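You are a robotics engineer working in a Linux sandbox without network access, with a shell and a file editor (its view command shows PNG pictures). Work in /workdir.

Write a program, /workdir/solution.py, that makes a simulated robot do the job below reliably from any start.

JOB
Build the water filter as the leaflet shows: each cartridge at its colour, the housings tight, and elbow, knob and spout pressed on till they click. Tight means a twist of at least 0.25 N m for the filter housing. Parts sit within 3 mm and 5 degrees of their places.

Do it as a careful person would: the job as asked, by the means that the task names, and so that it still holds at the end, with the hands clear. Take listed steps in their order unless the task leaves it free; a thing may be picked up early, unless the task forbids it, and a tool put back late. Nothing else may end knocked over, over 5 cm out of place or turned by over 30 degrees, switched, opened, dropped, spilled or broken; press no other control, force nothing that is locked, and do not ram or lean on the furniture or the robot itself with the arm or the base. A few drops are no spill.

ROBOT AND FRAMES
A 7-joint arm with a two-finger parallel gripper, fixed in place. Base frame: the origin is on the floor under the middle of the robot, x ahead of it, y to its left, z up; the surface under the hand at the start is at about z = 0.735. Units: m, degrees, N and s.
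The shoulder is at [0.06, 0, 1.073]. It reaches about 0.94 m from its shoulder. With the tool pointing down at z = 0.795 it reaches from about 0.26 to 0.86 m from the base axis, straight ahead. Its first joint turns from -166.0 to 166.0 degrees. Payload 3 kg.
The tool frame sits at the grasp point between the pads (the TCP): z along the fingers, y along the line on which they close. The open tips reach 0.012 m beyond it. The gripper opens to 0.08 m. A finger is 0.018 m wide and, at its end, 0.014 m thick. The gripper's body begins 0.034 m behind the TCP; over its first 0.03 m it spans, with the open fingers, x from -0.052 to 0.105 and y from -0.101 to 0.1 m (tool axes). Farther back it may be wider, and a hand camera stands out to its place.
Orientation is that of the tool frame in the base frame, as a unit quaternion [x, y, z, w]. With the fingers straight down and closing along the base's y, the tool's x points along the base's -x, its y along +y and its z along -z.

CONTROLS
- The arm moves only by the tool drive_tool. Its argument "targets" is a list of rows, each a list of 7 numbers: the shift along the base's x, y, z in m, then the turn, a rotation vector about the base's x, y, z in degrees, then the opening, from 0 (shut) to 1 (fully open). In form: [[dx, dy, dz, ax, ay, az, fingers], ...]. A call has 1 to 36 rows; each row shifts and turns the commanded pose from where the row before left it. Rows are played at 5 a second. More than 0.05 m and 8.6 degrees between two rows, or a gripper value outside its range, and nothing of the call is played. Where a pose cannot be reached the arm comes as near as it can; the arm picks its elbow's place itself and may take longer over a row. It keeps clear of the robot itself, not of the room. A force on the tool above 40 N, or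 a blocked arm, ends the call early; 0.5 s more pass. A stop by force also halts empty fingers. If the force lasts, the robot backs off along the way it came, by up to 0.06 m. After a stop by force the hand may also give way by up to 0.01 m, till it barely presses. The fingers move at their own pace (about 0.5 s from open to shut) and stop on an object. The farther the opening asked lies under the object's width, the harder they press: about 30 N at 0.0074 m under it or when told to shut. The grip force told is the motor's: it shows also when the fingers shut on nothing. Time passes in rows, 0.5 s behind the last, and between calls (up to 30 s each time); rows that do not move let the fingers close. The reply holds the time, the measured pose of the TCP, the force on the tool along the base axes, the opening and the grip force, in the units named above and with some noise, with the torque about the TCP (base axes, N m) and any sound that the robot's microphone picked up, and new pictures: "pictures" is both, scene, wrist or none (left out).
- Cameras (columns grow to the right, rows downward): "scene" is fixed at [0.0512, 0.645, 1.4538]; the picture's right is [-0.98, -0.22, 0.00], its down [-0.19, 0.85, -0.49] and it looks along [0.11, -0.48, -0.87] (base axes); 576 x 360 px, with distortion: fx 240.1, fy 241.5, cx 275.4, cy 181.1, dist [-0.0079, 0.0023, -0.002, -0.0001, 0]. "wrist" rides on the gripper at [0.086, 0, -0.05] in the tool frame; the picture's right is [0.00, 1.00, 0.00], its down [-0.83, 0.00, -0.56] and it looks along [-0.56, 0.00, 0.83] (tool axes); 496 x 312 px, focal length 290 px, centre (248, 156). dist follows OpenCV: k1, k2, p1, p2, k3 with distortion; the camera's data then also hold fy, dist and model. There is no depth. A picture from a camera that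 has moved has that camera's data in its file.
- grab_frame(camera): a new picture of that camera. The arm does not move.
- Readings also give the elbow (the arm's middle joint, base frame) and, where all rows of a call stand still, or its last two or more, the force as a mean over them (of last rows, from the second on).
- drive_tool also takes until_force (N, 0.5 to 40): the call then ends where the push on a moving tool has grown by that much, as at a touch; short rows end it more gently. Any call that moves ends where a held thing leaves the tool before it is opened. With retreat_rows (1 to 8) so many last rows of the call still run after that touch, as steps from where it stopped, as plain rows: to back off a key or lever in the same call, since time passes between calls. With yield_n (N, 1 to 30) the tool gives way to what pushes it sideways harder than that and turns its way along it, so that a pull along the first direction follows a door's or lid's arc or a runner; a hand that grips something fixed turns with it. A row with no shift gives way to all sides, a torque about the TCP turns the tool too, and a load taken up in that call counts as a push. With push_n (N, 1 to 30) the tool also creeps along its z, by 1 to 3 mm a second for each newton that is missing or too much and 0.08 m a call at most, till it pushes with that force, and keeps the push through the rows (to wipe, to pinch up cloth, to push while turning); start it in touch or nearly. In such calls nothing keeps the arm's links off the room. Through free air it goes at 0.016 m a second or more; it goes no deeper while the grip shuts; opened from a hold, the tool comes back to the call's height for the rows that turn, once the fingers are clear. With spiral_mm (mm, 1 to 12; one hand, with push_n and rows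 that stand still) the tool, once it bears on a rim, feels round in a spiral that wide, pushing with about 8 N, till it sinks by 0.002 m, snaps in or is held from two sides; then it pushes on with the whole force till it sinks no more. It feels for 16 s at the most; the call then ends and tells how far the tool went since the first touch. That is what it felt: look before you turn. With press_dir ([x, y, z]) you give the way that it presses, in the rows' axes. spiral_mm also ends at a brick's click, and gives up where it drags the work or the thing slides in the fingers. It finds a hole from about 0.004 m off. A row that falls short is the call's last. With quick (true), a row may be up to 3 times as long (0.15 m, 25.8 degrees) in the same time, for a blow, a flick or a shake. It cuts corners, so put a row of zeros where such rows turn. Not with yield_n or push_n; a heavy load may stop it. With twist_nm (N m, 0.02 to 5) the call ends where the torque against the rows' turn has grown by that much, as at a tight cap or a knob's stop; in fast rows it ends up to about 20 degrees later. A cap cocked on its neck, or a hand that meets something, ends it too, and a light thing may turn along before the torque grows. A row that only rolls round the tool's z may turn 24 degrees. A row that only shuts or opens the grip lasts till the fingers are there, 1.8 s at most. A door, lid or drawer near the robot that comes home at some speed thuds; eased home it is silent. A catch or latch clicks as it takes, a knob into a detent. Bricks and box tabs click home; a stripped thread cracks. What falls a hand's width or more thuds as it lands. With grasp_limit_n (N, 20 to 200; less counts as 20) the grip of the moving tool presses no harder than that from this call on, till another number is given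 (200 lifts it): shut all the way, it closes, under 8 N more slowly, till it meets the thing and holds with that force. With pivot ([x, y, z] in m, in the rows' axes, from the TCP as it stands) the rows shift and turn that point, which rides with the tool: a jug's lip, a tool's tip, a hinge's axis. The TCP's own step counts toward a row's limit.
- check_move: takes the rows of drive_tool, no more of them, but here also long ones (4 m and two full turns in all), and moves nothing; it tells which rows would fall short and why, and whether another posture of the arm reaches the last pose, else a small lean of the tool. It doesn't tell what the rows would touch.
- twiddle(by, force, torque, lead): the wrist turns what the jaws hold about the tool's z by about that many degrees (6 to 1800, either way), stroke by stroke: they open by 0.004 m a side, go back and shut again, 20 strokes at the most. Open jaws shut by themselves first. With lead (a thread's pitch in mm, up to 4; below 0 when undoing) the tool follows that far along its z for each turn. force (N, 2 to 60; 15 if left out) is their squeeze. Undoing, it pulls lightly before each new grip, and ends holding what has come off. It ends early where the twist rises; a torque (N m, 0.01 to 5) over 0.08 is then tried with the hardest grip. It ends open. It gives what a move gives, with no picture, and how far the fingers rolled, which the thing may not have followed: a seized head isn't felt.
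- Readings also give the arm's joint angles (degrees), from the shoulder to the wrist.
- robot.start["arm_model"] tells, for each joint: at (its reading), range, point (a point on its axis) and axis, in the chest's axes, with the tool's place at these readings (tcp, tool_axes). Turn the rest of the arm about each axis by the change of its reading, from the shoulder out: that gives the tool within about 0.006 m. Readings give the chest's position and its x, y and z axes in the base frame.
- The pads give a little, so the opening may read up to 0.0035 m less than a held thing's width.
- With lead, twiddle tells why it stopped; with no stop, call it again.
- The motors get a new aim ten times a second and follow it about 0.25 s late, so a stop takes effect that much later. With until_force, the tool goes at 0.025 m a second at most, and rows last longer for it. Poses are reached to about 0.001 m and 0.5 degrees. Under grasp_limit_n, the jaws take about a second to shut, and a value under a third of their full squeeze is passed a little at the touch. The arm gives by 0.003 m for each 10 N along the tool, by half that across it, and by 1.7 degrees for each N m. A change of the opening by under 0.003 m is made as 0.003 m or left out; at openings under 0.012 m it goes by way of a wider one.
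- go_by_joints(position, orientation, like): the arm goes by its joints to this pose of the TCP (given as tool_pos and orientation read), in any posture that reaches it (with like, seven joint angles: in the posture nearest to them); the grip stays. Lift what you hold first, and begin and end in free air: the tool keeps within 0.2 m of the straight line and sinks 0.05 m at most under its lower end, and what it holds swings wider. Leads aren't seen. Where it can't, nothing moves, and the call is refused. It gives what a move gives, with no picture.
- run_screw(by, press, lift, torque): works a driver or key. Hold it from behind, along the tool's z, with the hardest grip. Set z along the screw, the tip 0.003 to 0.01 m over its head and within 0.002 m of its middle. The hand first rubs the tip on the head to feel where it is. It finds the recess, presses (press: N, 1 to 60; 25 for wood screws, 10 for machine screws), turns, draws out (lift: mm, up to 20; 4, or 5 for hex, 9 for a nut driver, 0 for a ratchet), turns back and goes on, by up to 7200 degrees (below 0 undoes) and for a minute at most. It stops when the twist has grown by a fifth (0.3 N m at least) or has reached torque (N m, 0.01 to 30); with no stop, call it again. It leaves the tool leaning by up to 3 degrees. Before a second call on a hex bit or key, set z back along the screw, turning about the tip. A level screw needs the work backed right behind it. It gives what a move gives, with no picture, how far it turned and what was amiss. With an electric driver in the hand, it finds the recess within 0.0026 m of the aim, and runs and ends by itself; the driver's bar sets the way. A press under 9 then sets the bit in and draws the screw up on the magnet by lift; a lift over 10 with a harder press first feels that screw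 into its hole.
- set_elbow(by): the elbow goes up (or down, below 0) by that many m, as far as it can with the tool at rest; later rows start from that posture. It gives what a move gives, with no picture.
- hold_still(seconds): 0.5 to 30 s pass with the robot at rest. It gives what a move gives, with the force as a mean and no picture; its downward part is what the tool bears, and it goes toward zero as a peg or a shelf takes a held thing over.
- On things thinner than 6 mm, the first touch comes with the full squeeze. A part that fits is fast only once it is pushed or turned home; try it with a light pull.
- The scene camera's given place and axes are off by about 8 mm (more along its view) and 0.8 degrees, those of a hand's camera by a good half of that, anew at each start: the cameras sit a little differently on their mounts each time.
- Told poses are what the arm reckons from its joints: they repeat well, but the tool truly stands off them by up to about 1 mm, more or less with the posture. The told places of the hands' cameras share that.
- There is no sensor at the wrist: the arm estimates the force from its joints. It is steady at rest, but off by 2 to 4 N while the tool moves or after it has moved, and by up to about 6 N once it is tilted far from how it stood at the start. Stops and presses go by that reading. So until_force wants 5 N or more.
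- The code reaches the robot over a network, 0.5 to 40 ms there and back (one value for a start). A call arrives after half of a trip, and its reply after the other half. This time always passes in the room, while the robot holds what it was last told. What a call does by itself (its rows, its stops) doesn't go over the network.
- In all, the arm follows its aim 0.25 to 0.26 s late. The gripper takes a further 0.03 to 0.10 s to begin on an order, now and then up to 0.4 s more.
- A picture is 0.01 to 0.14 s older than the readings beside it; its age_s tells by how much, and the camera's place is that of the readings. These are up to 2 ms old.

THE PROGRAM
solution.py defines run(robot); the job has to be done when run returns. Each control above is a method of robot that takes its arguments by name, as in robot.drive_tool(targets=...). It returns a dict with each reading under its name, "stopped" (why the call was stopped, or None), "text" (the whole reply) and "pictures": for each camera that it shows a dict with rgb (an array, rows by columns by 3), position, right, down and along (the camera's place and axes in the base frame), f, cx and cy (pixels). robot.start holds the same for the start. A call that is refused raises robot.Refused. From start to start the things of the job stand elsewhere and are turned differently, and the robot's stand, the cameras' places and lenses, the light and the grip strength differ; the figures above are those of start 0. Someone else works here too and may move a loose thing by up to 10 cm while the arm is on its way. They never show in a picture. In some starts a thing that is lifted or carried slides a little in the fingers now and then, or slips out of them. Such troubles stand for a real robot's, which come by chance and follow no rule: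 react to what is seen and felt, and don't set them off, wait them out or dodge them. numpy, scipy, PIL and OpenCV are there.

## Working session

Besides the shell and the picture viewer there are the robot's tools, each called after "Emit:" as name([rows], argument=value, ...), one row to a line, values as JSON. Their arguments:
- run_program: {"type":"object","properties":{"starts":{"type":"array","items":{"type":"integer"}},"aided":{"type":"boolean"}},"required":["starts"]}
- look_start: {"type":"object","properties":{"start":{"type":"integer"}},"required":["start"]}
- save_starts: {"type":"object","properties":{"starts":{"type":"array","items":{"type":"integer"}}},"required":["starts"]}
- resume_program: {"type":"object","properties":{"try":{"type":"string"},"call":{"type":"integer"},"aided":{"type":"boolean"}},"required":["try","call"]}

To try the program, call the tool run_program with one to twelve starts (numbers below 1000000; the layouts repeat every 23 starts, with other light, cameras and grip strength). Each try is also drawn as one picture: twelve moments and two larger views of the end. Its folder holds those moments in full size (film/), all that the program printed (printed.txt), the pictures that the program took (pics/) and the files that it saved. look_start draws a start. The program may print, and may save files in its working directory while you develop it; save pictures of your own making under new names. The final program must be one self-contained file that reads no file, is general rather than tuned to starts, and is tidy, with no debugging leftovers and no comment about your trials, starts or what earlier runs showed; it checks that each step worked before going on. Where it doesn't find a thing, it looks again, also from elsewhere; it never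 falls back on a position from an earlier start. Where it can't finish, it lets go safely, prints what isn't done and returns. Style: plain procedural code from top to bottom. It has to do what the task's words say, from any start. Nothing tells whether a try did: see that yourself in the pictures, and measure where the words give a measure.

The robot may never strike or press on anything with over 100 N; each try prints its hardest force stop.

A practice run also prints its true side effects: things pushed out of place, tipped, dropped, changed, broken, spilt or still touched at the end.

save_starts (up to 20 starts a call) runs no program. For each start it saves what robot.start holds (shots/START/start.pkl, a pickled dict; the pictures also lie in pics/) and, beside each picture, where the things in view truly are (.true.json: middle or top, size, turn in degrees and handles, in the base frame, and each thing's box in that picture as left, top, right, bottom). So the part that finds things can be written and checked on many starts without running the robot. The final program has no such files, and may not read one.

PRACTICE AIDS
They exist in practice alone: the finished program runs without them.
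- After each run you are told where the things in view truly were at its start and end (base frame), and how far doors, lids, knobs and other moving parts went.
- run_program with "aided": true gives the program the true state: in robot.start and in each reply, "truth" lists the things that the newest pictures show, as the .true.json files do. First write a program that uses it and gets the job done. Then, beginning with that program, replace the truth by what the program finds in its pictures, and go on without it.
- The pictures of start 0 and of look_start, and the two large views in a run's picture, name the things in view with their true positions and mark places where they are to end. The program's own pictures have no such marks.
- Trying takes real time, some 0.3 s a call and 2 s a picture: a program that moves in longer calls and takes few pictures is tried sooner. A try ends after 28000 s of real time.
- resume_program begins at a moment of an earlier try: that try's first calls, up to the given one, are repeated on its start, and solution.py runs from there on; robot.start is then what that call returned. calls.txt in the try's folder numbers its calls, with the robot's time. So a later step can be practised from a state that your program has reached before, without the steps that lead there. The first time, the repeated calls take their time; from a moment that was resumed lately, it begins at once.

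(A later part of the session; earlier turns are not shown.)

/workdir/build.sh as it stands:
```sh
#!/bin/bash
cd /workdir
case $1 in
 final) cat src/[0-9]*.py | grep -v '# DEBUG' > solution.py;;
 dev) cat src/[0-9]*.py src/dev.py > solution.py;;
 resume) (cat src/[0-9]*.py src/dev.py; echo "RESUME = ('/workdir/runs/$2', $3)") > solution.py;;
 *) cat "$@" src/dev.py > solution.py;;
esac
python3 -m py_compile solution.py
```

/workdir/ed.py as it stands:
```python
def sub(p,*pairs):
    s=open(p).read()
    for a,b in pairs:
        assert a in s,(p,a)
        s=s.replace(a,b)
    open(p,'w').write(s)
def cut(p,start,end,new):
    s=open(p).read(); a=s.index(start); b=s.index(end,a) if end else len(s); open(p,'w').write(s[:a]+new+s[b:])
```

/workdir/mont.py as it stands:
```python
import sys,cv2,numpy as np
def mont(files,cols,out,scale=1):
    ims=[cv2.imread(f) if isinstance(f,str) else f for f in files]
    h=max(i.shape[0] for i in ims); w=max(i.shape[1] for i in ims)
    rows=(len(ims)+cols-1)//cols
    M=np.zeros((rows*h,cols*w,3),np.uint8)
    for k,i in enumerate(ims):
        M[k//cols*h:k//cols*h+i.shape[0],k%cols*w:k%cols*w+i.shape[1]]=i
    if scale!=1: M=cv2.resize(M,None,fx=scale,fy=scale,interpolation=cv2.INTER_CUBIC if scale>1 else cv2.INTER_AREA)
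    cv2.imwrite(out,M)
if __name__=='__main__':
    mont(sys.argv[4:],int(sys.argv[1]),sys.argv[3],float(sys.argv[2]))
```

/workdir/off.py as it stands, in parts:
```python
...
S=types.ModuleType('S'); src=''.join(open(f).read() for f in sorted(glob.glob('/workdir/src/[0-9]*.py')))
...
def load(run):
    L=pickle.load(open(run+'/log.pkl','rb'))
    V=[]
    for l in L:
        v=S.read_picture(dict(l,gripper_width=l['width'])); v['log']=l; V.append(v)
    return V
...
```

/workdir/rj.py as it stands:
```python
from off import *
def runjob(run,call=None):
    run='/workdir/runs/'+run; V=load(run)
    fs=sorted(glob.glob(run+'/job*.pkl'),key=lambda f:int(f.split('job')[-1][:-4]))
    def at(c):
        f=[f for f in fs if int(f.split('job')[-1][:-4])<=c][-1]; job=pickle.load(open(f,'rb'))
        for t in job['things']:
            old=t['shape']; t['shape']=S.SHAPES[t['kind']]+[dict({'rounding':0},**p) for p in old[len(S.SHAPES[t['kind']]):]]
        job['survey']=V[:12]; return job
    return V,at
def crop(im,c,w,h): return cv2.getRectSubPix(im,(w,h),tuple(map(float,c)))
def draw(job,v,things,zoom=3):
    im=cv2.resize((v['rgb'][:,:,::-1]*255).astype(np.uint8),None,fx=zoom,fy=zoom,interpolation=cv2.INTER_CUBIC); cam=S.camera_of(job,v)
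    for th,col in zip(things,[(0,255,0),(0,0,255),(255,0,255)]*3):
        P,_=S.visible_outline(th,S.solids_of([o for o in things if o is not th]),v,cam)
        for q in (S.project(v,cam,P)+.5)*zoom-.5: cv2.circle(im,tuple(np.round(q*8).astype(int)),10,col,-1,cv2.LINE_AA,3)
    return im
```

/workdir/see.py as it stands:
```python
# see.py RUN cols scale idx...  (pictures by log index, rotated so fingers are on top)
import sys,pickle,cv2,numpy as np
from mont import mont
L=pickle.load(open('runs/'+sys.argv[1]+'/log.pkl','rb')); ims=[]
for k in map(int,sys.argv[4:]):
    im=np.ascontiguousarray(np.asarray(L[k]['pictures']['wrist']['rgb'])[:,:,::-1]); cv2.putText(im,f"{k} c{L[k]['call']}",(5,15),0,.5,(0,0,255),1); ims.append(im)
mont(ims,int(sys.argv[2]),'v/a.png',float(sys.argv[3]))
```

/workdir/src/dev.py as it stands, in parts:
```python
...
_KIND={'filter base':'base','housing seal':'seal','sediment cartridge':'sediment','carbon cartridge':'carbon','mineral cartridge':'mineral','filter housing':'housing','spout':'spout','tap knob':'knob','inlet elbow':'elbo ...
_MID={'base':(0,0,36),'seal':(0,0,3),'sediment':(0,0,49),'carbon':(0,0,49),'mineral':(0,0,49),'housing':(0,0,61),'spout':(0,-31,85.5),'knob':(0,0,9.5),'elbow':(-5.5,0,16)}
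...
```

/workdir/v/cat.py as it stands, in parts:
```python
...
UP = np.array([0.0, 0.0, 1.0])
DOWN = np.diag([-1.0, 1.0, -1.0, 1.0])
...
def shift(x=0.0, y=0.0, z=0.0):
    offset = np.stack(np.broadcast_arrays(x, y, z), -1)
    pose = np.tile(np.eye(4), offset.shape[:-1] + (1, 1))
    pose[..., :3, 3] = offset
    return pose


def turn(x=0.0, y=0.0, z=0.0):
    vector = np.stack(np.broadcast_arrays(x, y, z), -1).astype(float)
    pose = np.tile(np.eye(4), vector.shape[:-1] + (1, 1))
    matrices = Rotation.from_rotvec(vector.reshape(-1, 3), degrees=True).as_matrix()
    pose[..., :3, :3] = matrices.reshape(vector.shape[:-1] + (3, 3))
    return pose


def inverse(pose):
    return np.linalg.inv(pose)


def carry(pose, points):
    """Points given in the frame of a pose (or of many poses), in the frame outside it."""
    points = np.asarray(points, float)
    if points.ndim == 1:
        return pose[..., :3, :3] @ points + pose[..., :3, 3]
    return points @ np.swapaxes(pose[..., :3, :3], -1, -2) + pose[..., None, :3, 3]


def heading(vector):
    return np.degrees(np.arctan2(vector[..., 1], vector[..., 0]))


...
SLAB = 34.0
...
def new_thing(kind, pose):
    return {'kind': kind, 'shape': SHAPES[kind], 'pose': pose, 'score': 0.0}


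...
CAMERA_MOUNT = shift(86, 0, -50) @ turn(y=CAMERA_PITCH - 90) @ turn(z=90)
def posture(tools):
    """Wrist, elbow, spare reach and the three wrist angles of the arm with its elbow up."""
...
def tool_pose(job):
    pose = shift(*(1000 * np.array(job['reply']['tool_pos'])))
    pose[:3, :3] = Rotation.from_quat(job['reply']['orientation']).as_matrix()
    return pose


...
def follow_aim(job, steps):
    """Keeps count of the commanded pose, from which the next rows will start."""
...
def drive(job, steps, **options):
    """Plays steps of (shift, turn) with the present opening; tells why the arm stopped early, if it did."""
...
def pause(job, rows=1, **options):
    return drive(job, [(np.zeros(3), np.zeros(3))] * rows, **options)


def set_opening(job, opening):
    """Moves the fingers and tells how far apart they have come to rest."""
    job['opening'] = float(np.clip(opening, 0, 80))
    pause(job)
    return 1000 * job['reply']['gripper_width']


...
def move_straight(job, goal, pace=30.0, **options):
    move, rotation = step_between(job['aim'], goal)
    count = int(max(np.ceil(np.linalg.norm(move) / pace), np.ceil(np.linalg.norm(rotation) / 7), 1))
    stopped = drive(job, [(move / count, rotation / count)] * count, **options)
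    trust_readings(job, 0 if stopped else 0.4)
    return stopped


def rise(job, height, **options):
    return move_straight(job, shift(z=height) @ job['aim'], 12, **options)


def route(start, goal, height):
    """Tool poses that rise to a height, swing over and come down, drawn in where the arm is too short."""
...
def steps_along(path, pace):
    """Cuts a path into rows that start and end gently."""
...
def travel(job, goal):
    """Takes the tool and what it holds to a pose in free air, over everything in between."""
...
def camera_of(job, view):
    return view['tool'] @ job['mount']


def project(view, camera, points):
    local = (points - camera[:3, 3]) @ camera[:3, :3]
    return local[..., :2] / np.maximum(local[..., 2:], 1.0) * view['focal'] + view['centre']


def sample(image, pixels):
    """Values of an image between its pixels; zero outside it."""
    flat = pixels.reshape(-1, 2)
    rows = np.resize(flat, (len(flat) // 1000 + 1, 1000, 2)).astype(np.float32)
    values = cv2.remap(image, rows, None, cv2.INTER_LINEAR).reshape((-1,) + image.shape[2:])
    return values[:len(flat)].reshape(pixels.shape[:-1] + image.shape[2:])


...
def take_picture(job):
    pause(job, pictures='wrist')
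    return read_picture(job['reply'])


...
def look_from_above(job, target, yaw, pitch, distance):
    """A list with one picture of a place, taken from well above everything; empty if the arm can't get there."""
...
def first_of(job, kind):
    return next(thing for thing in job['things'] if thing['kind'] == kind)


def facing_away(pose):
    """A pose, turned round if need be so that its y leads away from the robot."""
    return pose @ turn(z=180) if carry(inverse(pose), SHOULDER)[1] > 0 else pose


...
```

```bash
cd /workdir && for r in 1 3 4; do echo == $r; grep -v find_again runs/022_start$r/out.txt | awk '/sediment|carbon|mineral/{exit} {print}' | cut -c1-150; done
```

```text
== 1
[31 p15] ('seal', -90.0, 0) at [444. 505. 762.] err [ 0.9  -0.59  0.14] yaw 58.7 cost 1.3 tilt 0 h 4 yaw 0 direct
   still_there 0.86 0.59 [ 0.09 -0.02 -0.  ]
   gripped 34.2 2.5
   base_seen 0.83 [ 0.64  0.72 -0.19] [-0.   -0.    0.16]
   stub 0.65 [0.66 0.61 0.  ]
   lower 27.6 [-0.79 -0.14] [0.2, 0.9, 1.2] 
   measure_grip 0.68 gain 0.05 [0.21 0.   0.57] [-1.35  1.33  0.  ]
   lower 19.6 [0.09 0.31] [-0.7, -0.2, 1.4] stopped in row 8: the force on the tool changed by as much as was asked; the commanded pose now lies on th
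   measure_grip 0.76 gain 0.03 [-0.34  0.06  0.45] [-0.64  0.22  0.  ]
   lower 19.2 [0.05 0.1 ] [-0.3, 1.0, 0.2] stopped in row 6: the force on the tool changed by as much as was asked; the commanded pose now lies on the
   measure_grip 0.68 gain 0.03 [-0.59  0.07  0.4 ] [-0.47 -0.5  -0.  ]
   lower 13.4 [-0.28 -0.04] [0.1, 0.1, 1.2] 
   measure_grip 0.83 gain 0.07 [-0.24 -0.31  0.74] [0.49 1.25 0.  ]
   lower 8.0 [0.47 0.1 ] [-2.1, -0.6, 3.1] 
   base_seen 0.85 [ 1.   -1.12  0.02] [ 0.    0.   -0.04]
   inspect [0.89 0.86 0.42 0.6  0.51 0.51 0.44 0.5  0.47 0.56 0.56] 0.48 [-0.12  0.39  0.08] [0.17 0.16 0.  ]
[67 p26] ('seal', 0.0, 0) at [567. 379. 762.] err [ 0.   -1.63  0.09] yaw 36.6 cost 1.4 tilt -0 h 3 yaw 0 direct
   still_there 0.82 0.52 [ 0.06 -0.17  0.  ]
   gripped 34.2 3.0
   base_seen 0.7 [ 0.61  0.59 -0.11] [-0.    0.   -0.02]
   stub 0.6 [ 1.18 -0.16  0.  ]
   lower 27.8 [-0.09  0.09] [-1.0, 0.5, 1.2] 
   measure_grip 0.7 gain 0.76 [-1.58 -0.02 10.66] [ 0.19 -0.34 -0.15]
   lower 13.1 [-0.53 -0.24] [-0.5, 2.0, -0.7] 
   measure_grip 0.89 gain 0.14 [ 0.72  0.13 -2.26] [-0.19 -3.39  0.  ]
   lower 6.5 [-0.28 -0.17] [-0.3, 2.5, 1.0] 
   base_seen 0.99 [ 0.41 -0.2   0.12] [-0.   -0.   -0.04]
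   inspect [0.79 0.94 0.94 0.87 0.72 0.7  0.67 0.65 0.65 0.72 0.81] 0.58 [ 0.11 -0.35 -0.75] [-0.96 -0.43  0.05]
[95 p35] ('seal', 90.0, 0) at [505. 443. 762.] err [ 0.44 -1.48 -0.01] yaw 51.7 cost 1.8 tilt -5 h 4 yaw 0 direct
   still_there 0.81 0.53 [ 0.12  0.05 -0.  ]
   gripped 34.2 2.5
!! line_up: not reachable seal 103
!! insert failed seal 103
!! dropped seal 103
[124 p45] ('seal', 90.0, 0) at [654. 430. 784.] err [ 0.25 -1.51 -0.04] yaw 123.2 cost 4.0 tilt -5 h 14 yaw 0 direct
   still_there 0.87 0.44 [0.37 0.07 0.  ]
   gripped 36.4 2.0
   base_seen 0.88 [ 0.45 -0.37 -0.05] [ 0.   -0.    0.04]
   stub 0.6 [ 1.21 -0.18  0.  ]
   lower 27.4 [-0.08 -0.03] [0.4, 2.9, -0.8] 
   measure_grip 0.78 gain 0.03 [-0.74 -0.06  0.49] [ 0.42  0.04 -0.  ]
   lower 13.6 [-0.03 -0.18] [0.6, 1.5, 0.1] 
   measure_grip 0.58 gain 0.16 [-0.92 -0.72 -0.59] [ 1.84 -3.53 -0.07]
   lower 5.9 [0.08 0.16] [0.5, 1.7, -0.5] 
   base_seen 0.8 [ 0.59 -0.75  0.02] [-0.    0.   -0.03]
   inspect [0.85 0.89 0.45 0.5  0.59 0.51 0.5  0.56 0.55 0.51 0.58] 0.49 [-0.58  0.22 -1.16] [0.64 0.01 0.02]
== 3
[31 p15] ('seal', -90.0, 0) at [ 566. -132.  762.] err [-0.08  0.17  0.42] yaw 83.7 cost 2.5 tilt 5 h 3 yaw 0 direct
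   still_there 0.85 0.53 [-0.04  0.08  0.  ]
   gripped 34.7 2.4
   base_seen 0.77 [ 0.83 -0.15 -0.23] [-0.  -0.   0.2]
   stub 0.55 [0.7  0.25 0.  ]
   lower 27.1 [-0.16 -0.01] [-2.0, 0.0, -0.4] 
   measure_grip 0.74 gain 0.61 [-0.82 -0.01 -1.92] [ 0.38 -1.81  0.  ]
   lower 12.9 [-0.15 -0.33] [-1.0, 0.3, 0.5] 
   measure_grip 0.81 gain 0.04 [-0.15 -0.   -0.73] [ 0.15 -1.76  0.  ]
   lower 10.8 [0.76 0.15] [0.0, 0.8, 0.4] stopped in row 4: the force on the tool changed by as much as was asked; the commanded pose now lies on the 
   base_seen 0.95 [ 0.14 -0.57 -0.07] [-0.   -0.    0.01]
   inspect [0.83 0.85 0.83 0.53 0.53 0.51 0.44 0.51 0.56 0.53 0.55] 0.49 [-0.29  0.14 -2.07] [ 0.02 -0.29 -0.01]
[59 p24] ('seal', 0.0, 0) at [570.  44. 762.] err [-0.21  0.23  0.47] yaw 86.1 cost 2.8 tilt 5 h 4 yaw 0 direct
   still_there 0.87 0.57 [-0.   0.1 -0. ]
   gripped 34.7 1.5
   base_seen 0.68 [ 0.48 -0.01 -0.07] [0.   0.   0.01]
   stub 0.6 [ 0.27  0.29 -0.  ]
   lower 28.1 [-0.19  0.44] [-0.4, 0.4, 1.5] 
   measure_grip 0.71 gain 0.03 [-0.51  0.03  0.11] [-0.12  0.17 -0.  ]
   lower 14.1 [0.32 0.45] [-2.4, 1.0, 0.4] 
   measure_grip 0.85 gain 0.04 [-0.29  0.    0.26] [0.1  0.08 0.  ]
   lower 7.3 [0.79 0.36] [-1.3, -0.5, 2.9] 
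   base_seen 0.95 [-0.16  0.53 -0.23] [-0.   -0.   -0.04]
   inspect [0.86 0.87 0.63 0.57 0.66 0.58 0.58 0.62 0.77 0.74 0.61] 0.52 [ 0.25  0.25 -2.43] [0.52 0.66 0.  ]
[87 p33] ('seal', 90.0, 0) at [567. -44. 762.] err [0.21 0.2  0.39] yaw 96.0 cost 3.2 tilt 10 h 4 yaw 0 direct
   still_there 0.83 0.52 [0.07 0.05 0.  ]
   gripped 36.3 2.0
   base_seen 0.91 [ 0.33  1.36 -0.15] [ 0.   -0.   -0.05]
   stub 0.5 [ 0.27  0.56 -0.  ]
   lower 28.2 [-0.24 -0.34] [-1.0, 1.2, 0.7] 
   measure_grip 0.73 gain 0.51 [-0.81  0.69 -0.62] [-1.04  2.89  0.04]
   lower 12.5 [-0.28  0.2 ] [-1.0, 1.5, -0.3] 
   measure_grip 0.77 gain 0.03 [-0.26 -0.01  0.68] [-0.45  0.9  -0.  ]
   lower 9.6 [0.1  0.13] [-1.5, 1.2, 1.0] stopped in row 4: the force on the tool changed by as much as was asked; the commanded pose now lies on the 
   base_seen 0.93 [-0.11  0.74 -0.09] [ 0.   -0.    0.03]
   inspect [0.76 0.81 0.86 0.46 0.41 0.45 0.41 0.54 0.57 0.61 0.49] 0.46 [-0.16 -0.33 -0.77] [ 0.53  0.37 -0.06]
== 4
[31 p15] ('seal', -90.0, 0) at [603. 281. 762.] err [ 0.07 -0.38  0.3 ] yaw 50.2 cost 1.5 tilt -0 h 4 yaw 0 direct
   still_there 0.82 0.52 [-0.11 -0.01 -0.  ]
   gripped 36.7 3.8
!! line_up: not reachable seal 39
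!! insert failed seal 39
!! dropped seal 39
[59 p25] ('seal', -90.0, 0) at [603. 281. 762.] err [-0.35 -0.18  0.35] yaw 50.3 cost 1.5 tilt 0 h 4 yaw 0 direct
   still_there 0.69 0.43 [ 0.29 -0.12  0.  ]
   gripped 36.3 1.4
   [call 67 drive_tool stopped: stopped in row 4: the held thing left the tool; the commanded pose is now the measured one] [0.6042, 0.2915, 0.8597] [
!! line_up: not reachable seal 67
!! insert failed seal 67
!! dropped seal 67
[75 p29] ('seal', -90.0, 0) at [605. 281. 762.] err [-0.09 -0.14  0.22] yaw 53.0 cost 1.7 tilt 0 h 4 yaw 0 direct
   still_there 0.78 0.5 [ 0.12 -0.21  0.  ]
   gripped 36.7 2.7
   base_seen 0.92 [ 0.51  0.55 -0.15] [-0.   -0.    0.21]
   stub 0.65 [0.58 0.41 0.  ]
   lower 27.7 [-0.85 -0.15] [-1.5, -0.6, -0.3] 
   measure_grip 0.78 gain 0.7 [-1.77 -0.07  8.62] [ 0.26 -0.26 -0.03]
   lower 13.6 [0.6  0.17] [-0.8, -1.8, -0.1] 
   measure_grip 0.76 gain 0.11 [ 0.04  0.05 -0.18] [-0.06 -0.42  0.03]
   lower 5.8 [0.43 0.19] [-0.7, -0.4, -0.9] 
   base_seen 0.98 [ 0.    0.22 -0.  ] [-0.   -0.    0.08]
   inspect [0.93 0.95 0.94 0.81 0.69 0.66 0.63 0.63 0.62 0.66 0.71] 0.57 [-0.02  0.2  -1.32] [ 0.09 -0.7  -0.  ]
[104 p38] ('seal', 0.0, 0) at [541. 344. 762.] err [0.06 0.03 0.19] yaw 52.6 cost 2.0 tilt 5 h 4 yaw 0 direct
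   still_there 0.8 0.51 [-0.14  0.06  0.  ]
   gripped 36.1 0.1
!! pick_up: bad grip seal 110 36.1 None
!! dropped seal 110
[118 p42] ('seal', 0.0, 0) at [541. 344. 762.] err [-0.61  0.25  0.25] yaw 45.0 cost 2.0 tilt 5 h 4 yaw 0 direct
   still_there 0.74 0.45 [0.1  0.37 0.  ]
   gripped 36.3 2.0
   base_seen 1.0 [ 0.39  0.39 -0.14] [-0.    0.    0.02]
   stub 0.55 [0.52 0.59 0.  ]
   lower 27.9 [ 0.4  -0.12] [-0.2, -1.3, 0.2] 
   measure_grip 0.74 gain 0.27 [0.79 0.05 0.56] [-0.25  0.33 -0.01]
   lower 13.6 [-0.21 -0.15] [-0.1, -0.6, -0.2] 
   measure_grip 0.77 gain 0.17 [ 0.05  0.27 -1.78] [-0.37 -4.16  0.03]
   measure_grip 0.84 gain 0.06 [ 0.83 -0.05 -0.66] [-0.39  0.27 -0.  ]
   lower 17.6 [-0.28  0.36] [-1.8, -0.5, 1.4] stopped in row 6: the force on the tool changed by as much as was asked; the commanded pose now lies on 
   measure_grip 0.93 gain 0.04 [ 0.27 -0.   -0.42] [ 0.08 -0.34  0.  ]
   lower 13.7 [0.15 0.19] [-1.1, -0.5, 0.3] 
   measure_grip 0.97 gain 0.02 [ 0.22 -0.01 -0.42] [ 0.23 -0.4   0.  ]
   lower 13.4 [0.16 0.18] [-0.8, -0.6, 1.7] stopped in row 4: the force on the tool changed by as much as was asked; the commanded pose now lies on th
   base_seen 0.88 [ 0.12 -0.03 -0.06] [-0.   -0.    0.04]
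   inspect [0.85 0.82 0.47 0.55 0.53 0.51 0.5  0.52 0.55 0.49 0.51] 0.47 [-0.22 -0.82 -0.83] [ 0.32 -0.02 -0.  ]
[156 p54] ('seal', 90.0, 0) at [478. 405. 762.] err [0.26 0.39 0.36] yaw 53.6 cost 2.8 tilt 10 h 3 yaw 0 direct
   still_there 0.88 0.51 [-0.17 -0.01  0.  ]
   gripped 34.4 2.7
   base_seen 0.95 [-0.03  0.27  0.01] [-0.   -0.   -0.01]
   stub 0.5 [-0.28  0.69  0.  ]
   lower 27.7 [-0.01  0.13] [-0.9, -0.3, 0.8] 
   measure_grip 0.72 gain 0.49 [-2.3  -0.03  0.35] [-0.14  1.39  0.01]
   lower 14.2 [ 0.38 -0.06] [0.0, -1.3, 1.6] 
   measure_grip 0.8 gain 0.05 [ 0.24 -0.03 -0.99] [ 0.04 -1.92  0.  ]
   lower 9.3 [-0.38  0.37] [-0.6, 1.0, 5.5] 
   base_seen 0.95 [-0.18 -0.03 -0.01] [0.   0.   0.03]
   inspect [0.88 0.9  0.89 0.7  0.75 0.62 0.62 0.68 0.65 0.64 0.69] 0.53 [ 0.48 -0.28 -1.6 ] [-0.28 -0.33 -0.01]
```

```bash
cd /workdir && python3 - <<'E'
import pickle
for r in ('022_start0','022_start4'):
    L=pickle.load(open(f'runs/{r}/log.pkl','rb'))
    print(r,[(k,l['call'],round(l['width']*1000)) for k,l in enumerate(L) if l['width']<0.06 and l['call']<200])
E
python3 see.py 022_start0 3 0.9 53 54 55 66 67 16; cat exp_common.py lib0.py | head -80
```

```text
022_start0 [(53, 122, 36), (54, 125, 54), (55, 128, 54), (66, 165, 35)]
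022_start4 [(30, 85, 36), (31, 88, 54), (32, 91, 54), (43, 128, 36), (44, 131, 54), (45, 134, 54), (46, 136, 54), (47, 140, 54), (48, 143, 54), (55, 165, 34), (56, 168, 54), (57, 171, 54), (63, 187, 55), (64, 193, 33), (65, 199, 55)]
def near(name,p,tag=''):
    r=still(1,pictures='wrist'); LOG.append(r)
    for t in r['truth']:
        if name in t['name'] and np.hypot(*(np.array(t['centre'])-p)[:2])<0.045: print('   ',tag,len(LOG)-1,t['name'],t['centre'],t['yaw'],t['tilt'],'rel tcp',np.array(t['centre'])-r['tool_pos']); return t
import numpy as np, cv2, time, pickle
from scipy.spatial.transform import Rotation as Rot
np.set_printoptions(precision=4,suppress=True)
def pose(r):
    return np.array(r['tool_pos'],float), Rot.from_quat(r['orientation']).as_matrix()
def Rz(d): return Rot.from_euler('z',d,degrees=True).as_matrix()
def Ry(d): return Rot.from_euler('y',d,degrees=True).as_matrix()
def Rx(d): return Rot.from_euler('x',d,degrees=True).as_matrix()
DOWN=np.diag([-1.,1,-1]); Z=np.array([0,0,1.])
class S: pass
LOG=[]
def init(robot):
    S.robot=robot; S.r=robot.start; S.g=min(1,S.r['gripper_width']/0.08)
def drive(rows,**kw):
    S.r=S.robot.drive_tool(targets=[list(map(float,r)) for r in rows],**kw); return S.r
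def show(tag=''):
    r=S.r; skip=('stopped','text','t','tool_pos','orientation','contact_force','mean force','torque','gripper_width','gripper_force','joint angles','elbow',"joints allow a turn about the tool's z of",'chest position','chest axes','truth','pictures','stops so far')
    print(tag,r['t'],r['tool_pos'],'F',r.get('mean force',r['contact_force']),'T',r['torque'],'w',r['gripper_width'],r['gripper_force'],(r['stopped'] or '')[:90],{k:v for k,v in r.items() if k not in skip and not k.startswith('stopped in')} or '')
def move(p,R=None,g=None,step=0.045,ang=8.0,fine=False,**kw):
    p0,R0=pose(S.r); R=R0 if R is None else R
    if g is not None: S.g=g
    d=np.array(p)-p0; rv=Rot.from_matrix(R@R0.T).as_rotvec(degrees=True)
    n=int(max(1,np.ceil(np.linalg.norm(d)/step),np.ceil(np.linalg.norm(rv)/ang)))
    rows=[list(d/n)+list(rv/n)+[S.g] for _ in range(n)]
    for i in range(0,len(rows),36):
        drive(rows[i:i+36],**kw)
        if S.r['stopped']: break
    if fine: move(p,R)
    return S.r
def still(n=2,g=None,**kw):
    if g is not None: S.g=g
    return drive([[0,0,0,0,0,0,S.g]]*n,**kw)
def pic(*names):
    r=still(1,pictures='both'); LOG.append(r)
    for t in r.get('truth',[]):
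        if any(n in t['name'] for n in names): print('   ',len(LOG)-1,t['name'],t['centre'],t['yaw'],t['tilt'],t['foot_top_z'])
def save(): pickle.dump(LOG,open('log.pkl','wb'))
CAMP=np.array([0.086,0,-0.05]); CAMA=np.array([-0.5628,0,0.8266])
def look(target,dist,yaw,pitch,*names):
    R=Rz(yaw)@Ry(pitch-55.75)@DOWN
    move(np.array(target)-dist*(R@CAMA)-R@CAMP,R); pic(*names)
BASE=np.array([0.69975,-0.1173,0.747]); BR=Rz(-91.23)
def onbase(x,y,z): return BASE+BR@np.array([x,y,z])
```

View /workdir/v/a.png

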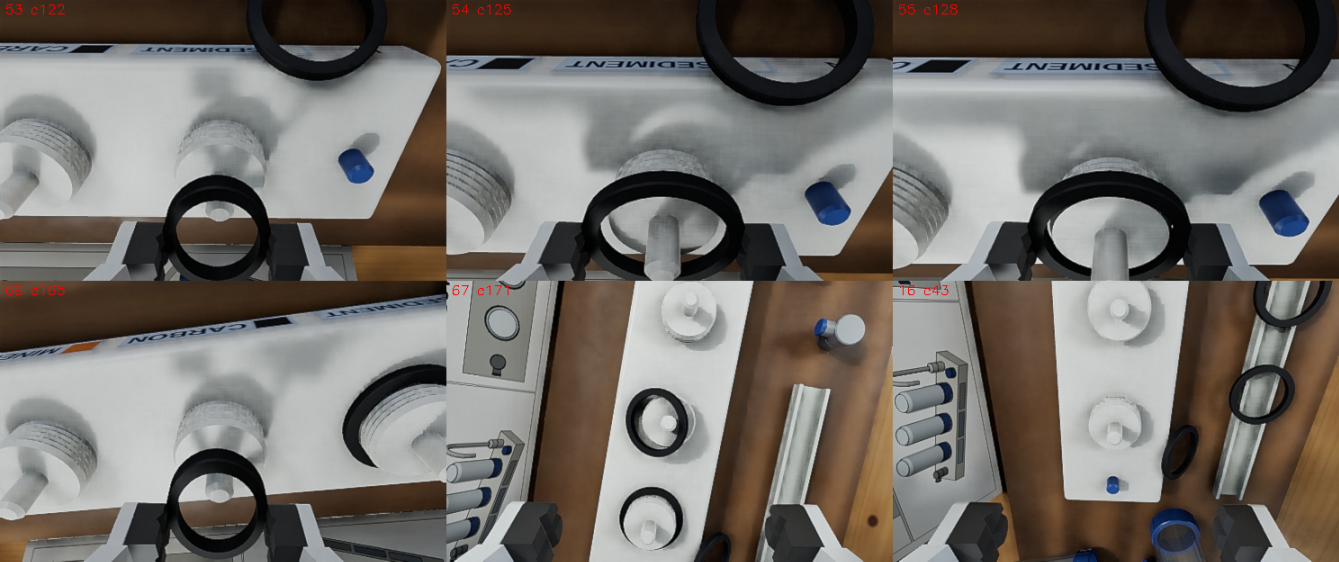

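```bash
cd /workdir && cat > src/exp_seal.py <<'E'

def run(robot):
    job = {'robot': robot, 'reply': robot.start, 'opening': 80.0, 'held': None, 'sounds': '', 'mount': CAMERA_MOUNT, 'things': []}
    job['aim'] = home = tool_pose(job)
    def thing(t):
        k = _KIND[t['name']]
        return new_thing(k, shift(*np.array(t['centre']) * 1000) @ turn(z=t['yaw']) @ shift(*-np.array(_MID[k])))
    T = robot.start['truth']
    base = [thing(t) for t in T if t['name'] == 'filter base'][0]
    job['things'] = [base] + [thing(t) for t in T if t['name'] in ('filter housing', 'carbon cartridge', 'mineral cartridge') and t['tilt'] < 5]
    front = facing_away(base['pose'])
    rng = np.random.default_rng(int(abs(robot.start['pictures']['wrist']['f']) * 1000) % 100000)
    combos = COMBOS * 2; rng.shuffle(combos)
    def st(): return f"{job['reply']['gripper_width']*1000:.1f}/{job['reply']['gripper_force']}{'S' if job['reply']['stopped'] else ''}"
    for h, op in combos:
        set_opening(job, 77)
        look_from_above(job, carry(front, (0, -120, 0)), 0, 75, 330)
        seals = [t for t in job['reply']['truth'] if t['name'] == 'housing seal' and (t['tilt'] < 3 or t['tilt'] > 177)]
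        seals = [t for t in seals if abs(t['centre'][2] - 0.762) < 0.001 or (h > 12 and t['centre'][2] < 0.7515 and carry(inverse(front), np.array(t['centre']) * 1000)[1] < -95)]
        if not seals: print('no seal for', h, op); continue
        c = np.array(seals[rng.integers(len(seals))]['centre']) * 1000 - 3 * UP
        yaws = [shift(*c) @ turn(z=heading(front[:3, 0]) + y) @ shift(z=h) @ DOWN for y in (0, 180)]
        tool = min(yaws, key=lambda t: abs(posture(t)['roll'] + 45))
        travel(job, shift(z=30) @ tool); move_straight(job, tool, pace=4, until_force=7)
        set_opening(job, 56); set_opening(job, op); s = [st()]
        move_straight(job, shift(z=32) @ job['aim'], 8); s.append(st())
        here = job['aim']; lost = False
        over = front @ shift(0, 0, SLAB + 54 + h) @ turn(z=90) @ DOWN
        over = min([over, over @ turn(z=180)], key=lambda t: abs(posture(t)['roll'] + 20))
        for cycle in range(3):
            drive(job, steps_along(route(job['aim'], over, over[2, 3]), 28)); s.append('|' + st())
            if job['reply']['gripper_force'] < 0.3 and (pause(job) or job['reply']['gripper_force'] < 0.3): lost = True; break
            if cycle == 0: take_picture(job)
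            move_straight(job, shift(z=-26) @ over, 4); s.append(st())
            if cycle == 2: take_picture(job)
            move_straight(job, over, 4); s.append(st())
            drive(job, steps_along(route(job['aim'], here, over[2, 3]), 28)); s.append(st())
            if job['reply']['gripper_force'] < 0.3 and (pause(job) or job['reply']['gripper_force'] < 0.3): lost = True; break
        if not lost:
            move_straight(job, shift(z=1) @ tool, pace=4, until_force=7); set_opening(job, 60); rise(job, 30)
        print('!!', h, op, 'LOST' if lost else 'ok', len(SPY.log), ' '.join(s))
COMBOS = [(3.5, 50), (3.5, 44), (8.0, 44), (13.5, 50), (13.5, 44), (13.5, 36), (13.5, 24)]
E
./build.sh src/[0-9]*.py src/exp_seal.py
```

```text
(no output)
```

Emit:
run_program(starts=[3,4], aided=true)

```text
start 3: the program ran to its end; ended at 220 s after 118 calls; force stops 0; side effects: none; picture: runs/023_start3/film.png
truly, at the start (base frame, m): filter base middle [0.701, -0.117, 0.783], turned -91.0 degrees; housing seal middle [0.57, 0.044, 0.762], turned -91.0 degrees; sediment cartridge middle [0.634, -0.526, 0.784], turned 36.0 degrees; housing seal middle [0.568, -0.044, 0.762], turned -91.0 degrees; carbon cartridge middle [0.544, -0.366, 0.796], turned 71.0 degrees; housing seal middle [0.566, -0.132, 0.762], turned -91.0 degrees; mineral cartridge middle [0.535, -0.417, 0.796], turned 94.0 degrees; filter housing middle [0.782, 0.199, 0.774], turned 145.0 degrees; filter housing middle [0.698, 0.153, 0.774], turned 169.0 degrees; filter housing middle [0.548, 0.18, 0.774], turned -53.0 degrees; spout middle [0.698, -0.384, 0.845], turned -131.0 degrees; tap knob middle [0.587, -0.269, 0.756], turned 5.0 degrees; inlet elbow middle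 [0.564, -0.219, 0.763], turned 179.0 degrees; seal rest middle [0.568, -0.044, 0.753], turned -91.0 degrees; walnut pastry board middle [0.661, -0.116, 0.741], turned -91.0 degrees
truly, at the end (base frame, m): filter base middle [0.701, -0.117, 0.783], turned -91.0 degrees; housing seal middle [0.601, 0.016, 0.757], turned -108.0 degrees; sediment cartridge middle [0.634, -0.526, 0.784], turned 36.0 degrees; housing seal middle [0.7, -0.116, 0.794], turned -178.0 degrees; carbon cartridge middle [0.544, -0.366, 0.796], turned 71.0 degrees; housing seal middle [0.592, -0.129, 0.759], turned -105.0 degrees; mineral cartridge middle [0.535, -0.417, 0.796], turned 94.0 degrees; filter housing middle [0.782, 0.199, 0.774], turned 145.0 degrees; filter housing middle [0.698, 0.153, 0.774], turned 169.0 degrees; filter housing middle [0.548, 0.18, 0.774], turned -53.0 degrees; spout middle [0.696, -0.382, 0.844], turned -131.0 degrees; tap knob middle [0.587, -0.269, 0.756], turned 5.0 degrees; inlet elbow middle [0.564, -0.219, 0.763], turned 179.0 degrees; seal rest middle [0.567, -0.043, 0.753], turned -91.0 degrees; walnut pastry board middle [0.661, -0.116, 0.741], turned -91.0 degrees; leaflet middle [0.94, -0.11, 0.868], turned -90.0 degrees
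!! 13.5 44 LOST 1 42.5/0.4 44.6/0.2 |44.6/0.1
!! 8.0 44 LOST 2 44.3/1.5 44.3/1.5 |43.7/0.0
!! 3.5 50 LOST 4 50.5/2.4 50.8/3.8 |50.2/0.9S 49.6/0.1 49.6/0.0 49.6/0.0
!! 8.0 44 LOST 5 44.3/1.6 44.0/1.4 |43.7/0.1
!! 13.5 36 LOST 6 36.3/2.5 35.7/0.0S |35.7/0.1
!! 13.5 50 LOST 7 49.9/1.3 49.6/0.1 |49.6/0.1
!! 3.5 44 LOST 9 44.6/2.5 44.3/1.9 |44.0/1.5S 43.4/0.1 43.4/0.0 43.4/0.0
!! 3.5 44 LOST 10 44.6/2.2 44.3/3.2 |43.4/0.0S
!! 13.5 36 LOST 12 34.4/2.3 34.4/3.0 |34.4/2.6 54.2/27.7 36.0/0.0S 36.0/0.0
cpu 1 calls 118 pictures 17 t 220.2

start 4: the program ran to its end; ended at 215 s after 120 calls; force stops 0; side effects: none; picture: runs/023_start4/film.png
truly, at the start (base frame, m): filter base middle [0.686, 0.389, 0.783], turned -45.0 degrees; housing seal middle [0.479, 0.405, 0.762], turned -45.0 degrees; sediment cartridge middle [0.924, 0.078, 0.784], turned -165.0 degrees; housing seal middle [0.541, 0.343, 0.762], turned -45.0 degrees; carbon cartridge middle [0.76, 0.124, 0.796], turned 52.0 degrees; housing seal middle [0.603, 0.281, 0.762], turned -45.0 degrees; mineral cartridge middle [0.848, 0.046, 0.796], turned -167.0 degrees; filter housing middle [0.503, 0.658, 0.774], turned 14.0 degrees; filter housing middle [0.436, 0.487, 0.774], turned 150.0 degrees; filter housing middle [0.321, 0.515, 0.773], turned -132.0 degrees; spout middle [0.876, 0.202, 0.845], turned -85.0 degrees; tap knob middle [0.7, 0.177, 0.756], turned -45.0 degrees; inlet elbow middle [0.665, 0.22, 0.763], turned -135.0 degrees; seal rest middle [0.541, 0.343, 0.753], turned -45.0 degrees; walnut pastry board middle [0.658, 0.361, 0.741], turned -45.0 degrees
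truly, at the end (base frame, m): filter base middle [0.686, 0.389, 0.783], turned -45.0 degrees; housing seal middle [0.521, 0.409, 0.757], turned -63.0 degrees; sediment cartridge middle [0.924, 0.078, 0.784], turned -165.0 degrees; housing seal middle [0.676, 0.39, 0.805], turned -128.0 degrees; carbon cartridge middle [0.76, 0.124, 0.796], turned 52.0 degrees; housing seal middle [0.687, 0.39, 0.794], turned -133.0 degrees; filter housing middle [0.503, 0.658, 0.774], turned 14.0 degrees; filter housing middle [0.436, 0.487, 0.774], turned 150.0 degrees; filter housing middle [0.321, 0.515, 0.773], turned -131.0 degrees; spout middle [0.874, 0.202, 0.844], turned -85.0 degrees; tap knob middle [0.7, 0.177, 0.756], turned -45.0 degrees; inlet elbow middle [0.665, 0.22, 0.763], turned -135.0 degrees; seal rest middle [0.541, 0.343, 0.753], turned -44.0 degrees; walnut pastry board middle [0.658, 0.361, 0.741], turned -45.0 degrees; leaflet middle [0.848, 0.551, 0.868], turned -45.0 degrees; spout stand middle [0.912, 0.205, 0.762], turned -45.0 degrees
!! 13.5 44 LOST 1 44.3/1.6 44.1/0.1 |44.1/0.1
!! 8.0 44 LOST 2 44.1/0.8 44.3/1.1 |44.1/0.0
!! 3.5 50 LOST 3 50.4/2.0 50.4/2.0 |50.0/0.0
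!! 8.0 44 LOST 4 44.3/1.5 44.1/0.1 |44.1/0.1
!! 13.5 36 LOST 5 36.1/1.4 35.9/0.1S |35.9/0.0
!! 13.5 50 LOST 6 50.2/0.9 50.0/0.1 |50.0/0.1
!! 3.5 44 LOST 7 44.3/1.6 44.1/0.5 |44.1/0.0
!! 3.5 44 LOST 8 44.7/3.5 44.5/2.0 |44.1/0.0S
!! 13.5 36 LOST 10 36.3/1.1 36.5/1.8 |36.5/2.0 50.0/41.8 35.9/0.1S 35.9/0.2
!! 13.5 24 LOST 12 26.7/14.3 26.7/13.6 |26.7/14.1 46.6/43.1 23.7/0.1S 23.7/0.0
cpu 1 calls 120 pictures 16 t 214.7
```

```bash
cd /workdir && python3 - <<'E'
from ed import *
cut('src/exp_seal.py',"    combos = COMBOS * 2",None,'''    combos = COMBOS * 2; rng.shuffle(combos)
    def st(): return f"{job['reply']['gripper_width']*1000:.1f}/{job['reply']['gripper_force']}{'S' if job['reply']['stopped'] else ''}"
    def rows(*zo, **kw):
        job['reply'] = robot.drive_tool(targets=[[0, 0, z / 1000, 0, 0, 0, o / 80] for z, o in zo], **kw); job['opening'] = float(zo[-1][1])
        follow_aim(job, [(UP * z, np.zeros(3)) for z, o in zo])
    def where():
        v = take_picture(job); tr = [t for t in job['reply']['truth'] if t['name'] == 'housing seal' and np.linalg.norm(np.array(t['centre']) - job['reply']['tool_pos']) < 0.02]
        if tr: return 'T' + str(carry(inverse(tool_pose(job)), np.array(tr[0]['centre']) * 1000).round(1)) + f"{tr[0]['tilt']:.0f}"
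        return f'p{len(SPY.log) - 1}'
    h = 3.5
    for firm, eased in combos:
        set_opening(job, 77)
        look_from_above(job, carry(front, (0, -120, 0)), 0, 75, 330)
        seals = [t for t in job['reply']['truth'] if t['name'] == 'housing seal' and (t['tilt'] < 3 or t['tilt'] > 177) and abs(t['centre'][2] - 0.762) < 0.001]
        if not seals: break
        c = np.array(seals[rng.integers(len(seals))]['centre']) * 1000 - 3 * UP
        yaws = [shift(*c) @ turn(z=heading(front[:3, 0]) + y) @ shift(z=h) @ DOWN for y in (0, 180)]
        tool = min(yaws, key=lambda t: abs(posture(t)['roll'] + 45))
        travel(job, shift(z=30) @ tool); move_straight(job, tool, pace=4, until_force=7)
        set_opening(job, 56)
        rows((0, 46), (0, 37), (7, 35), (7, 35), (2, 35), (0, firm), (0, firm)); s = [st()]
        move_straight(job, shift(z=16) @ job['aim'], 8); s.append(st())
        here = job['aim']; lost = False
        over = front @ shift(0, 0, SLAB + 44 + h) @ turn(z=90) @ DOWN
        over = min([over, over @ turn(z=180)], key=lambda t: abs(posture(t)['roll'] + 20))
        def gone(): return job['reply']['gripper_force'] < 0.3 and (pause(job) or job['reply']['gripper_force'] < 0.3)
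        for cycle in range(3):
            drive(job, steps_along(route(job['aim'], over, over[2, 3] + 10), 28)); s.append('|' + st())
            if gone(): lost = True; break
            s.append(where())
            rows((0, (firm + eased) / 2), (-4, eased), (-6, eased), (-6, eased)); s.append(st())
            if gone(): lost = True; break
            s.append(where())
            rows((6, eased), (6, eased), (4, (firm + eased) / 2), (0, firm), (0, firm)); s.append(st())
            if gone(): lost = True; break
            drive(job, steps_along(route(job['aim'], here, over[2, 3] + 10), 28)); s.append(st())
            if gone(): lost = True; break
        if not lost:
            move_straight(job, shift(z=16) @ tool, pace=4); rows((0, 36), (-7, 40), (-7, 44), (0, 44), (0, 60)); rise(job, 30)
        print('!!', firm, eased, 'LOST' if lost else 'ok', len(SPY.log), ' '.join(s))
COMBOS = [(24, 48), (24, 42), (20, 48), (26, 45)]
''')
sub('src/dev.py',("l[:200]","l[:420]"))
E
./build.sh src/[0-9]*.py src/exp_seal.py
```

```text
(no output)
```

Emit:
run_program(starts=[3,4], aided=true)

```text
start 3: the program ran to its end; ended at 76 s after 42 calls; force stops 0; side effects: none; picture: runs/024_start3/film.png
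truly, at the start (base frame, m): filter base middle [0.701, -0.117, 0.783], turned -91.0 degrees; housing seal middle [0.57, 0.044, 0.762], turned -91.0 degrees; sediment cartridge middle [0.634, -0.526, 0.784], turned 36.0 degrees; housing seal middle [0.568, -0.044, 0.762], turned -91.0 degrees; carbon cartridge middle [0.544, -0.366, 0.796], turned 71.0 degrees; housing seal middle [0.566, -0.132, 0.762], turned -91.0 degrees; mineral cartridge middle [0.535, -0.417, 0.796], turned 94.0 degrees; filter housing middle [0.782, 0.199, 0.774], turned 145.0 degrees; filter housing middle [0.698, 0.153, 0.774], turned 169.0 degrees; filter housing middle [0.548, 0.18, 0.774], turned -53.0 degrees; spout middle [0.698, -0.384, 0.845], turned -131.0 degrees; tap knob middle [0.587, -0.269, 0.756], turned 5.0 degrees; inlet elbow middle [0.564, -0.219, 0.763], turned 179.0 degrees; seal rest middle [0.568, -0.044, 0.753], turned -91.0 degrees; walnut pastry board middle [0.661, -0.116, 0.741], turned -91.0 degrees
truly, at the end (base frame, m): filter base middle [0.701, -0.117, 0.783], turned -91.0 degrees; housing seal middle [0.699, -0.117, 0.799], turned 180.0 degrees; sediment cartridge middle [0.634, -0.526, 0.784], turned 36.0 degrees; housing seal middle [0.701, -0.116, 0.79], turned 177.0 degrees; carbon cartridge middle [0.544, -0.366, 0.796], turned 71.0 degrees; housing seal middle [0.701, -0.116, 0.784], turned 179.0 degrees; mineral cartridge middle [0.535, -0.417, 0.796], turned 94.0 degrees; filter housing middle [0.782, 0.199, 0.774], turned 145.0 degrees; filter housing middle [0.698, 0.153, 0.774], turned 169.0 degrees; filter housing middle [0.548, 0.18, 0.774], turned -53.0 degrees; spout middle [0.697, -0.383, 0.845], turned -131.0 degrees; tap knob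 middle [0.587, -0.269, 0.756], turned 5.0 degrees; inlet elbow middle [0.564, -0.219, 0.763], turned 179.0 degrees; seal rest middle [0.568, -0.044, 0.753], turned -91.0 degrees; walnut pastry board middle [0.661, -0.116, 0.741], turned -91.0 degrees; leaflet middle [0.94, -0.11, 0.868], turned -90.0 degrees
!! 24 42 LOST 2 27.0/13.4 27.0/13.2 |27.0/13.4 T[ 0.1 -0.2  4.6]1 41.8/0.1
!! 24 42 LOST 4 26.7/14.0 26.7/14.6 |26.7/14.8 T[-0.8  0.3  4.6]1 41.8/0.1
!! 26 45 LOST 7 27.9/9.5 27.9/9.3 |27.9/9.7 T[-0.1  0.   3.7]1 45.3/0.3 T[ 3.1 -0.1 16.6]7 26.4/0.1
cpu 0 calls 42 pictures 8 t 75.8

start 4: the program ran to its end; ended at 73 s after 41 calls; force stops 0; side effects: none; picture: runs/024_start4/film.png
truly, at the start (base frame, m): filter base middle [0.686, 0.389, 0.783], turned -45.0 degrees; housing seal middle [0.479, 0.405, 0.762], turned -45.0 degrees; sediment cartridge middle [0.924, 0.078, 0.784], turned -165.0 degrees; housing seal middle [0.541, 0.343, 0.762], turned -45.0 degrees; carbon cartridge middle [0.76, 0.124, 0.796], turned 52.0 degrees; housing seal middle [0.603, 0.281, 0.762], turned -45.0 degrees; mineral cartridge middle [0.848, 0.046, 0.796], turned -167.0 degrees; filter housing middle [0.503, 0.658, 0.774], turned 14.0 degrees; filter housing middle [0.436, 0.487, 0.774], turned 150.0 degrees; filter housing middle [0.321, 0.515, 0.773], turned -132.0 degrees; spout middle [0.876, 0.202, 0.845], turned -85.0 degrees; tap knob middle [0.7, 0.177, 0.756], turned -45.0 degrees; inlet elbow middle [0.665, 0.22, 0.763], turned -135.0 degrees; seal rest middle [0.541, 0.343, 0.753], turned -45.0 degrees; walnut pastry board middle [0.658, 0.361, 0.741], turned -45.0 degrees
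truly, at the end (base frame, m): filter base middle [0.686, 0.389, 0.783], turned -45.0 degrees; housing seal middle [0.692, 0.388, 0.8], turned -135.0 degrees; sediment cartridge middle [0.924, 0.078, 0.784], turned -165.0 degrees; housing seal middle [0.685, 0.389, 0.79], turned -135.0 degrees; carbon cartridge middle [0.76, 0.124, 0.796], turned 51.0 degrees; housing seal middle [0.686, 0.389, 0.784], turned -133.0 degrees; filter housing middle [0.503, 0.658, 0.774], turned 14.0 degrees; filter housing middle [0.436, 0.487, 0.774], turned 150.0 degrees; filter housing middle [0.321, 0.515, 0.773], turned -131.0 degrees; spout middle [0.876, 0.202, 0.845], turned -85.0 degrees; tap knob middle [0.7, 0.177, 0.756], turned -45.0 degrees; inlet elbow middle [0.665, 0.22, 0.763], turned -135.0 degrees; seal rest middle [0.541, 0.343, 0.753], turned -45.0 degrees; walnut pastry board middle [0.658, 0.361, 0.741], turned -45.0 degrees; leaflet middle [0.848, 0.551, 0.868], turned -45.0 degrees; spout stand middle [0.912, 0.205, 0.762], turned -45.0 degrees
!! 24 42 LOST 2 26.7/14.7 26.7/15.0 |26.7/14.9 T[ 0.3 -0.3  8.5]0 41.6/0.0
!! 24 42 LOST 4 26.5/15.5 26.5/16.0 |26.5/15.5 T[0.1 0.3 3.5]1 41.6/0.0
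!! 26 45 LOST 7 27.7/9.0 27.7/9.0 |27.9/9.2 T[-0.9 -0.4  4.5]3 44.9/1.5 T[-2.8 -4.8 13.3]9 25.8/0.1
cpu 0 calls 41 pictures 8 t 72.5
```

```bash
cd /workdir && cat > t3.py <<'E'
from rj import *
V,at=runjob('022_start4')
job=at(300); rest=S.first_of(job,'rest'); print(rest['pose'],rest['score'])
T=[t for v in V for t in v['log']['truth'] if t['name']=='seal rest']; print(T[-1])
c=[]
for k,v in enumerate(V):
    if v['log']['call']<190: continue
    cam=S.camera_of(job,v)
    for end in (-125,125):
        p=S.carry(rest['pose'],(end,0,6)); q=S.project(v,cam,p); d=np.linalg.norm(p-cam[:3,3])
        if (np.abs(q-v['centre'])<v['centre']-40).all() and S.sample(v['free'],q[None])[0]>0 and (p-cam[:3,3])@cam[:3,2]>0: c.append((d,k,q))
c.sort(key=lambda x:x[0]); ims=[]
for d,k,q in c[:6]:
    v=V[k]; im=cv2.resize((v['rgb'][:,:,::-1]*255).astype(np.uint8),None,fx=4,fy=4,interpolation=cv2.INTER_CUBIC); cam=S.camera_of(job,v)
    for y in (-16,-13,13,16):
        for z in (12,):
            for P in S.project(v,cam,S.carry(rest['pose'],np.c_[np.arange(-125,126,10),np.full(26,y),np.full(26,z)])): cv2.circle(im,tuple(np.round((P+.5)*4).astype(int)),2,(0,0,255),-1)
    ims.append(cv2.rotate(crop(im,q*4,420,420),cv2.ROTATE_180)); print(d,k)
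mont(ims,3,'v/a.png',1)
E
python3 t3.py
```

```text
[[  0.71   0.71   0.   540.6 ]
 [ -0.71   0.71  -0.   342.54]
 [ -0.    -0.     1.   747.  ]
 [  0.     0.     0.     1.  ]] 0.4313474714261367
{'name': 'seal rest', 'centre': [0.541, 0.343, 0.753], 'size': [0.25, 0.032, 0.012], 'yaw': -44.0, 'tilt': 0, 'foot_top_z': [0.747, 0.759]}
145.12121590546403 165
168.81661611112378 162
189.50871915004825 164
191.65004848736876 127
206.05786282886004 177
208.13643990257094 163
```

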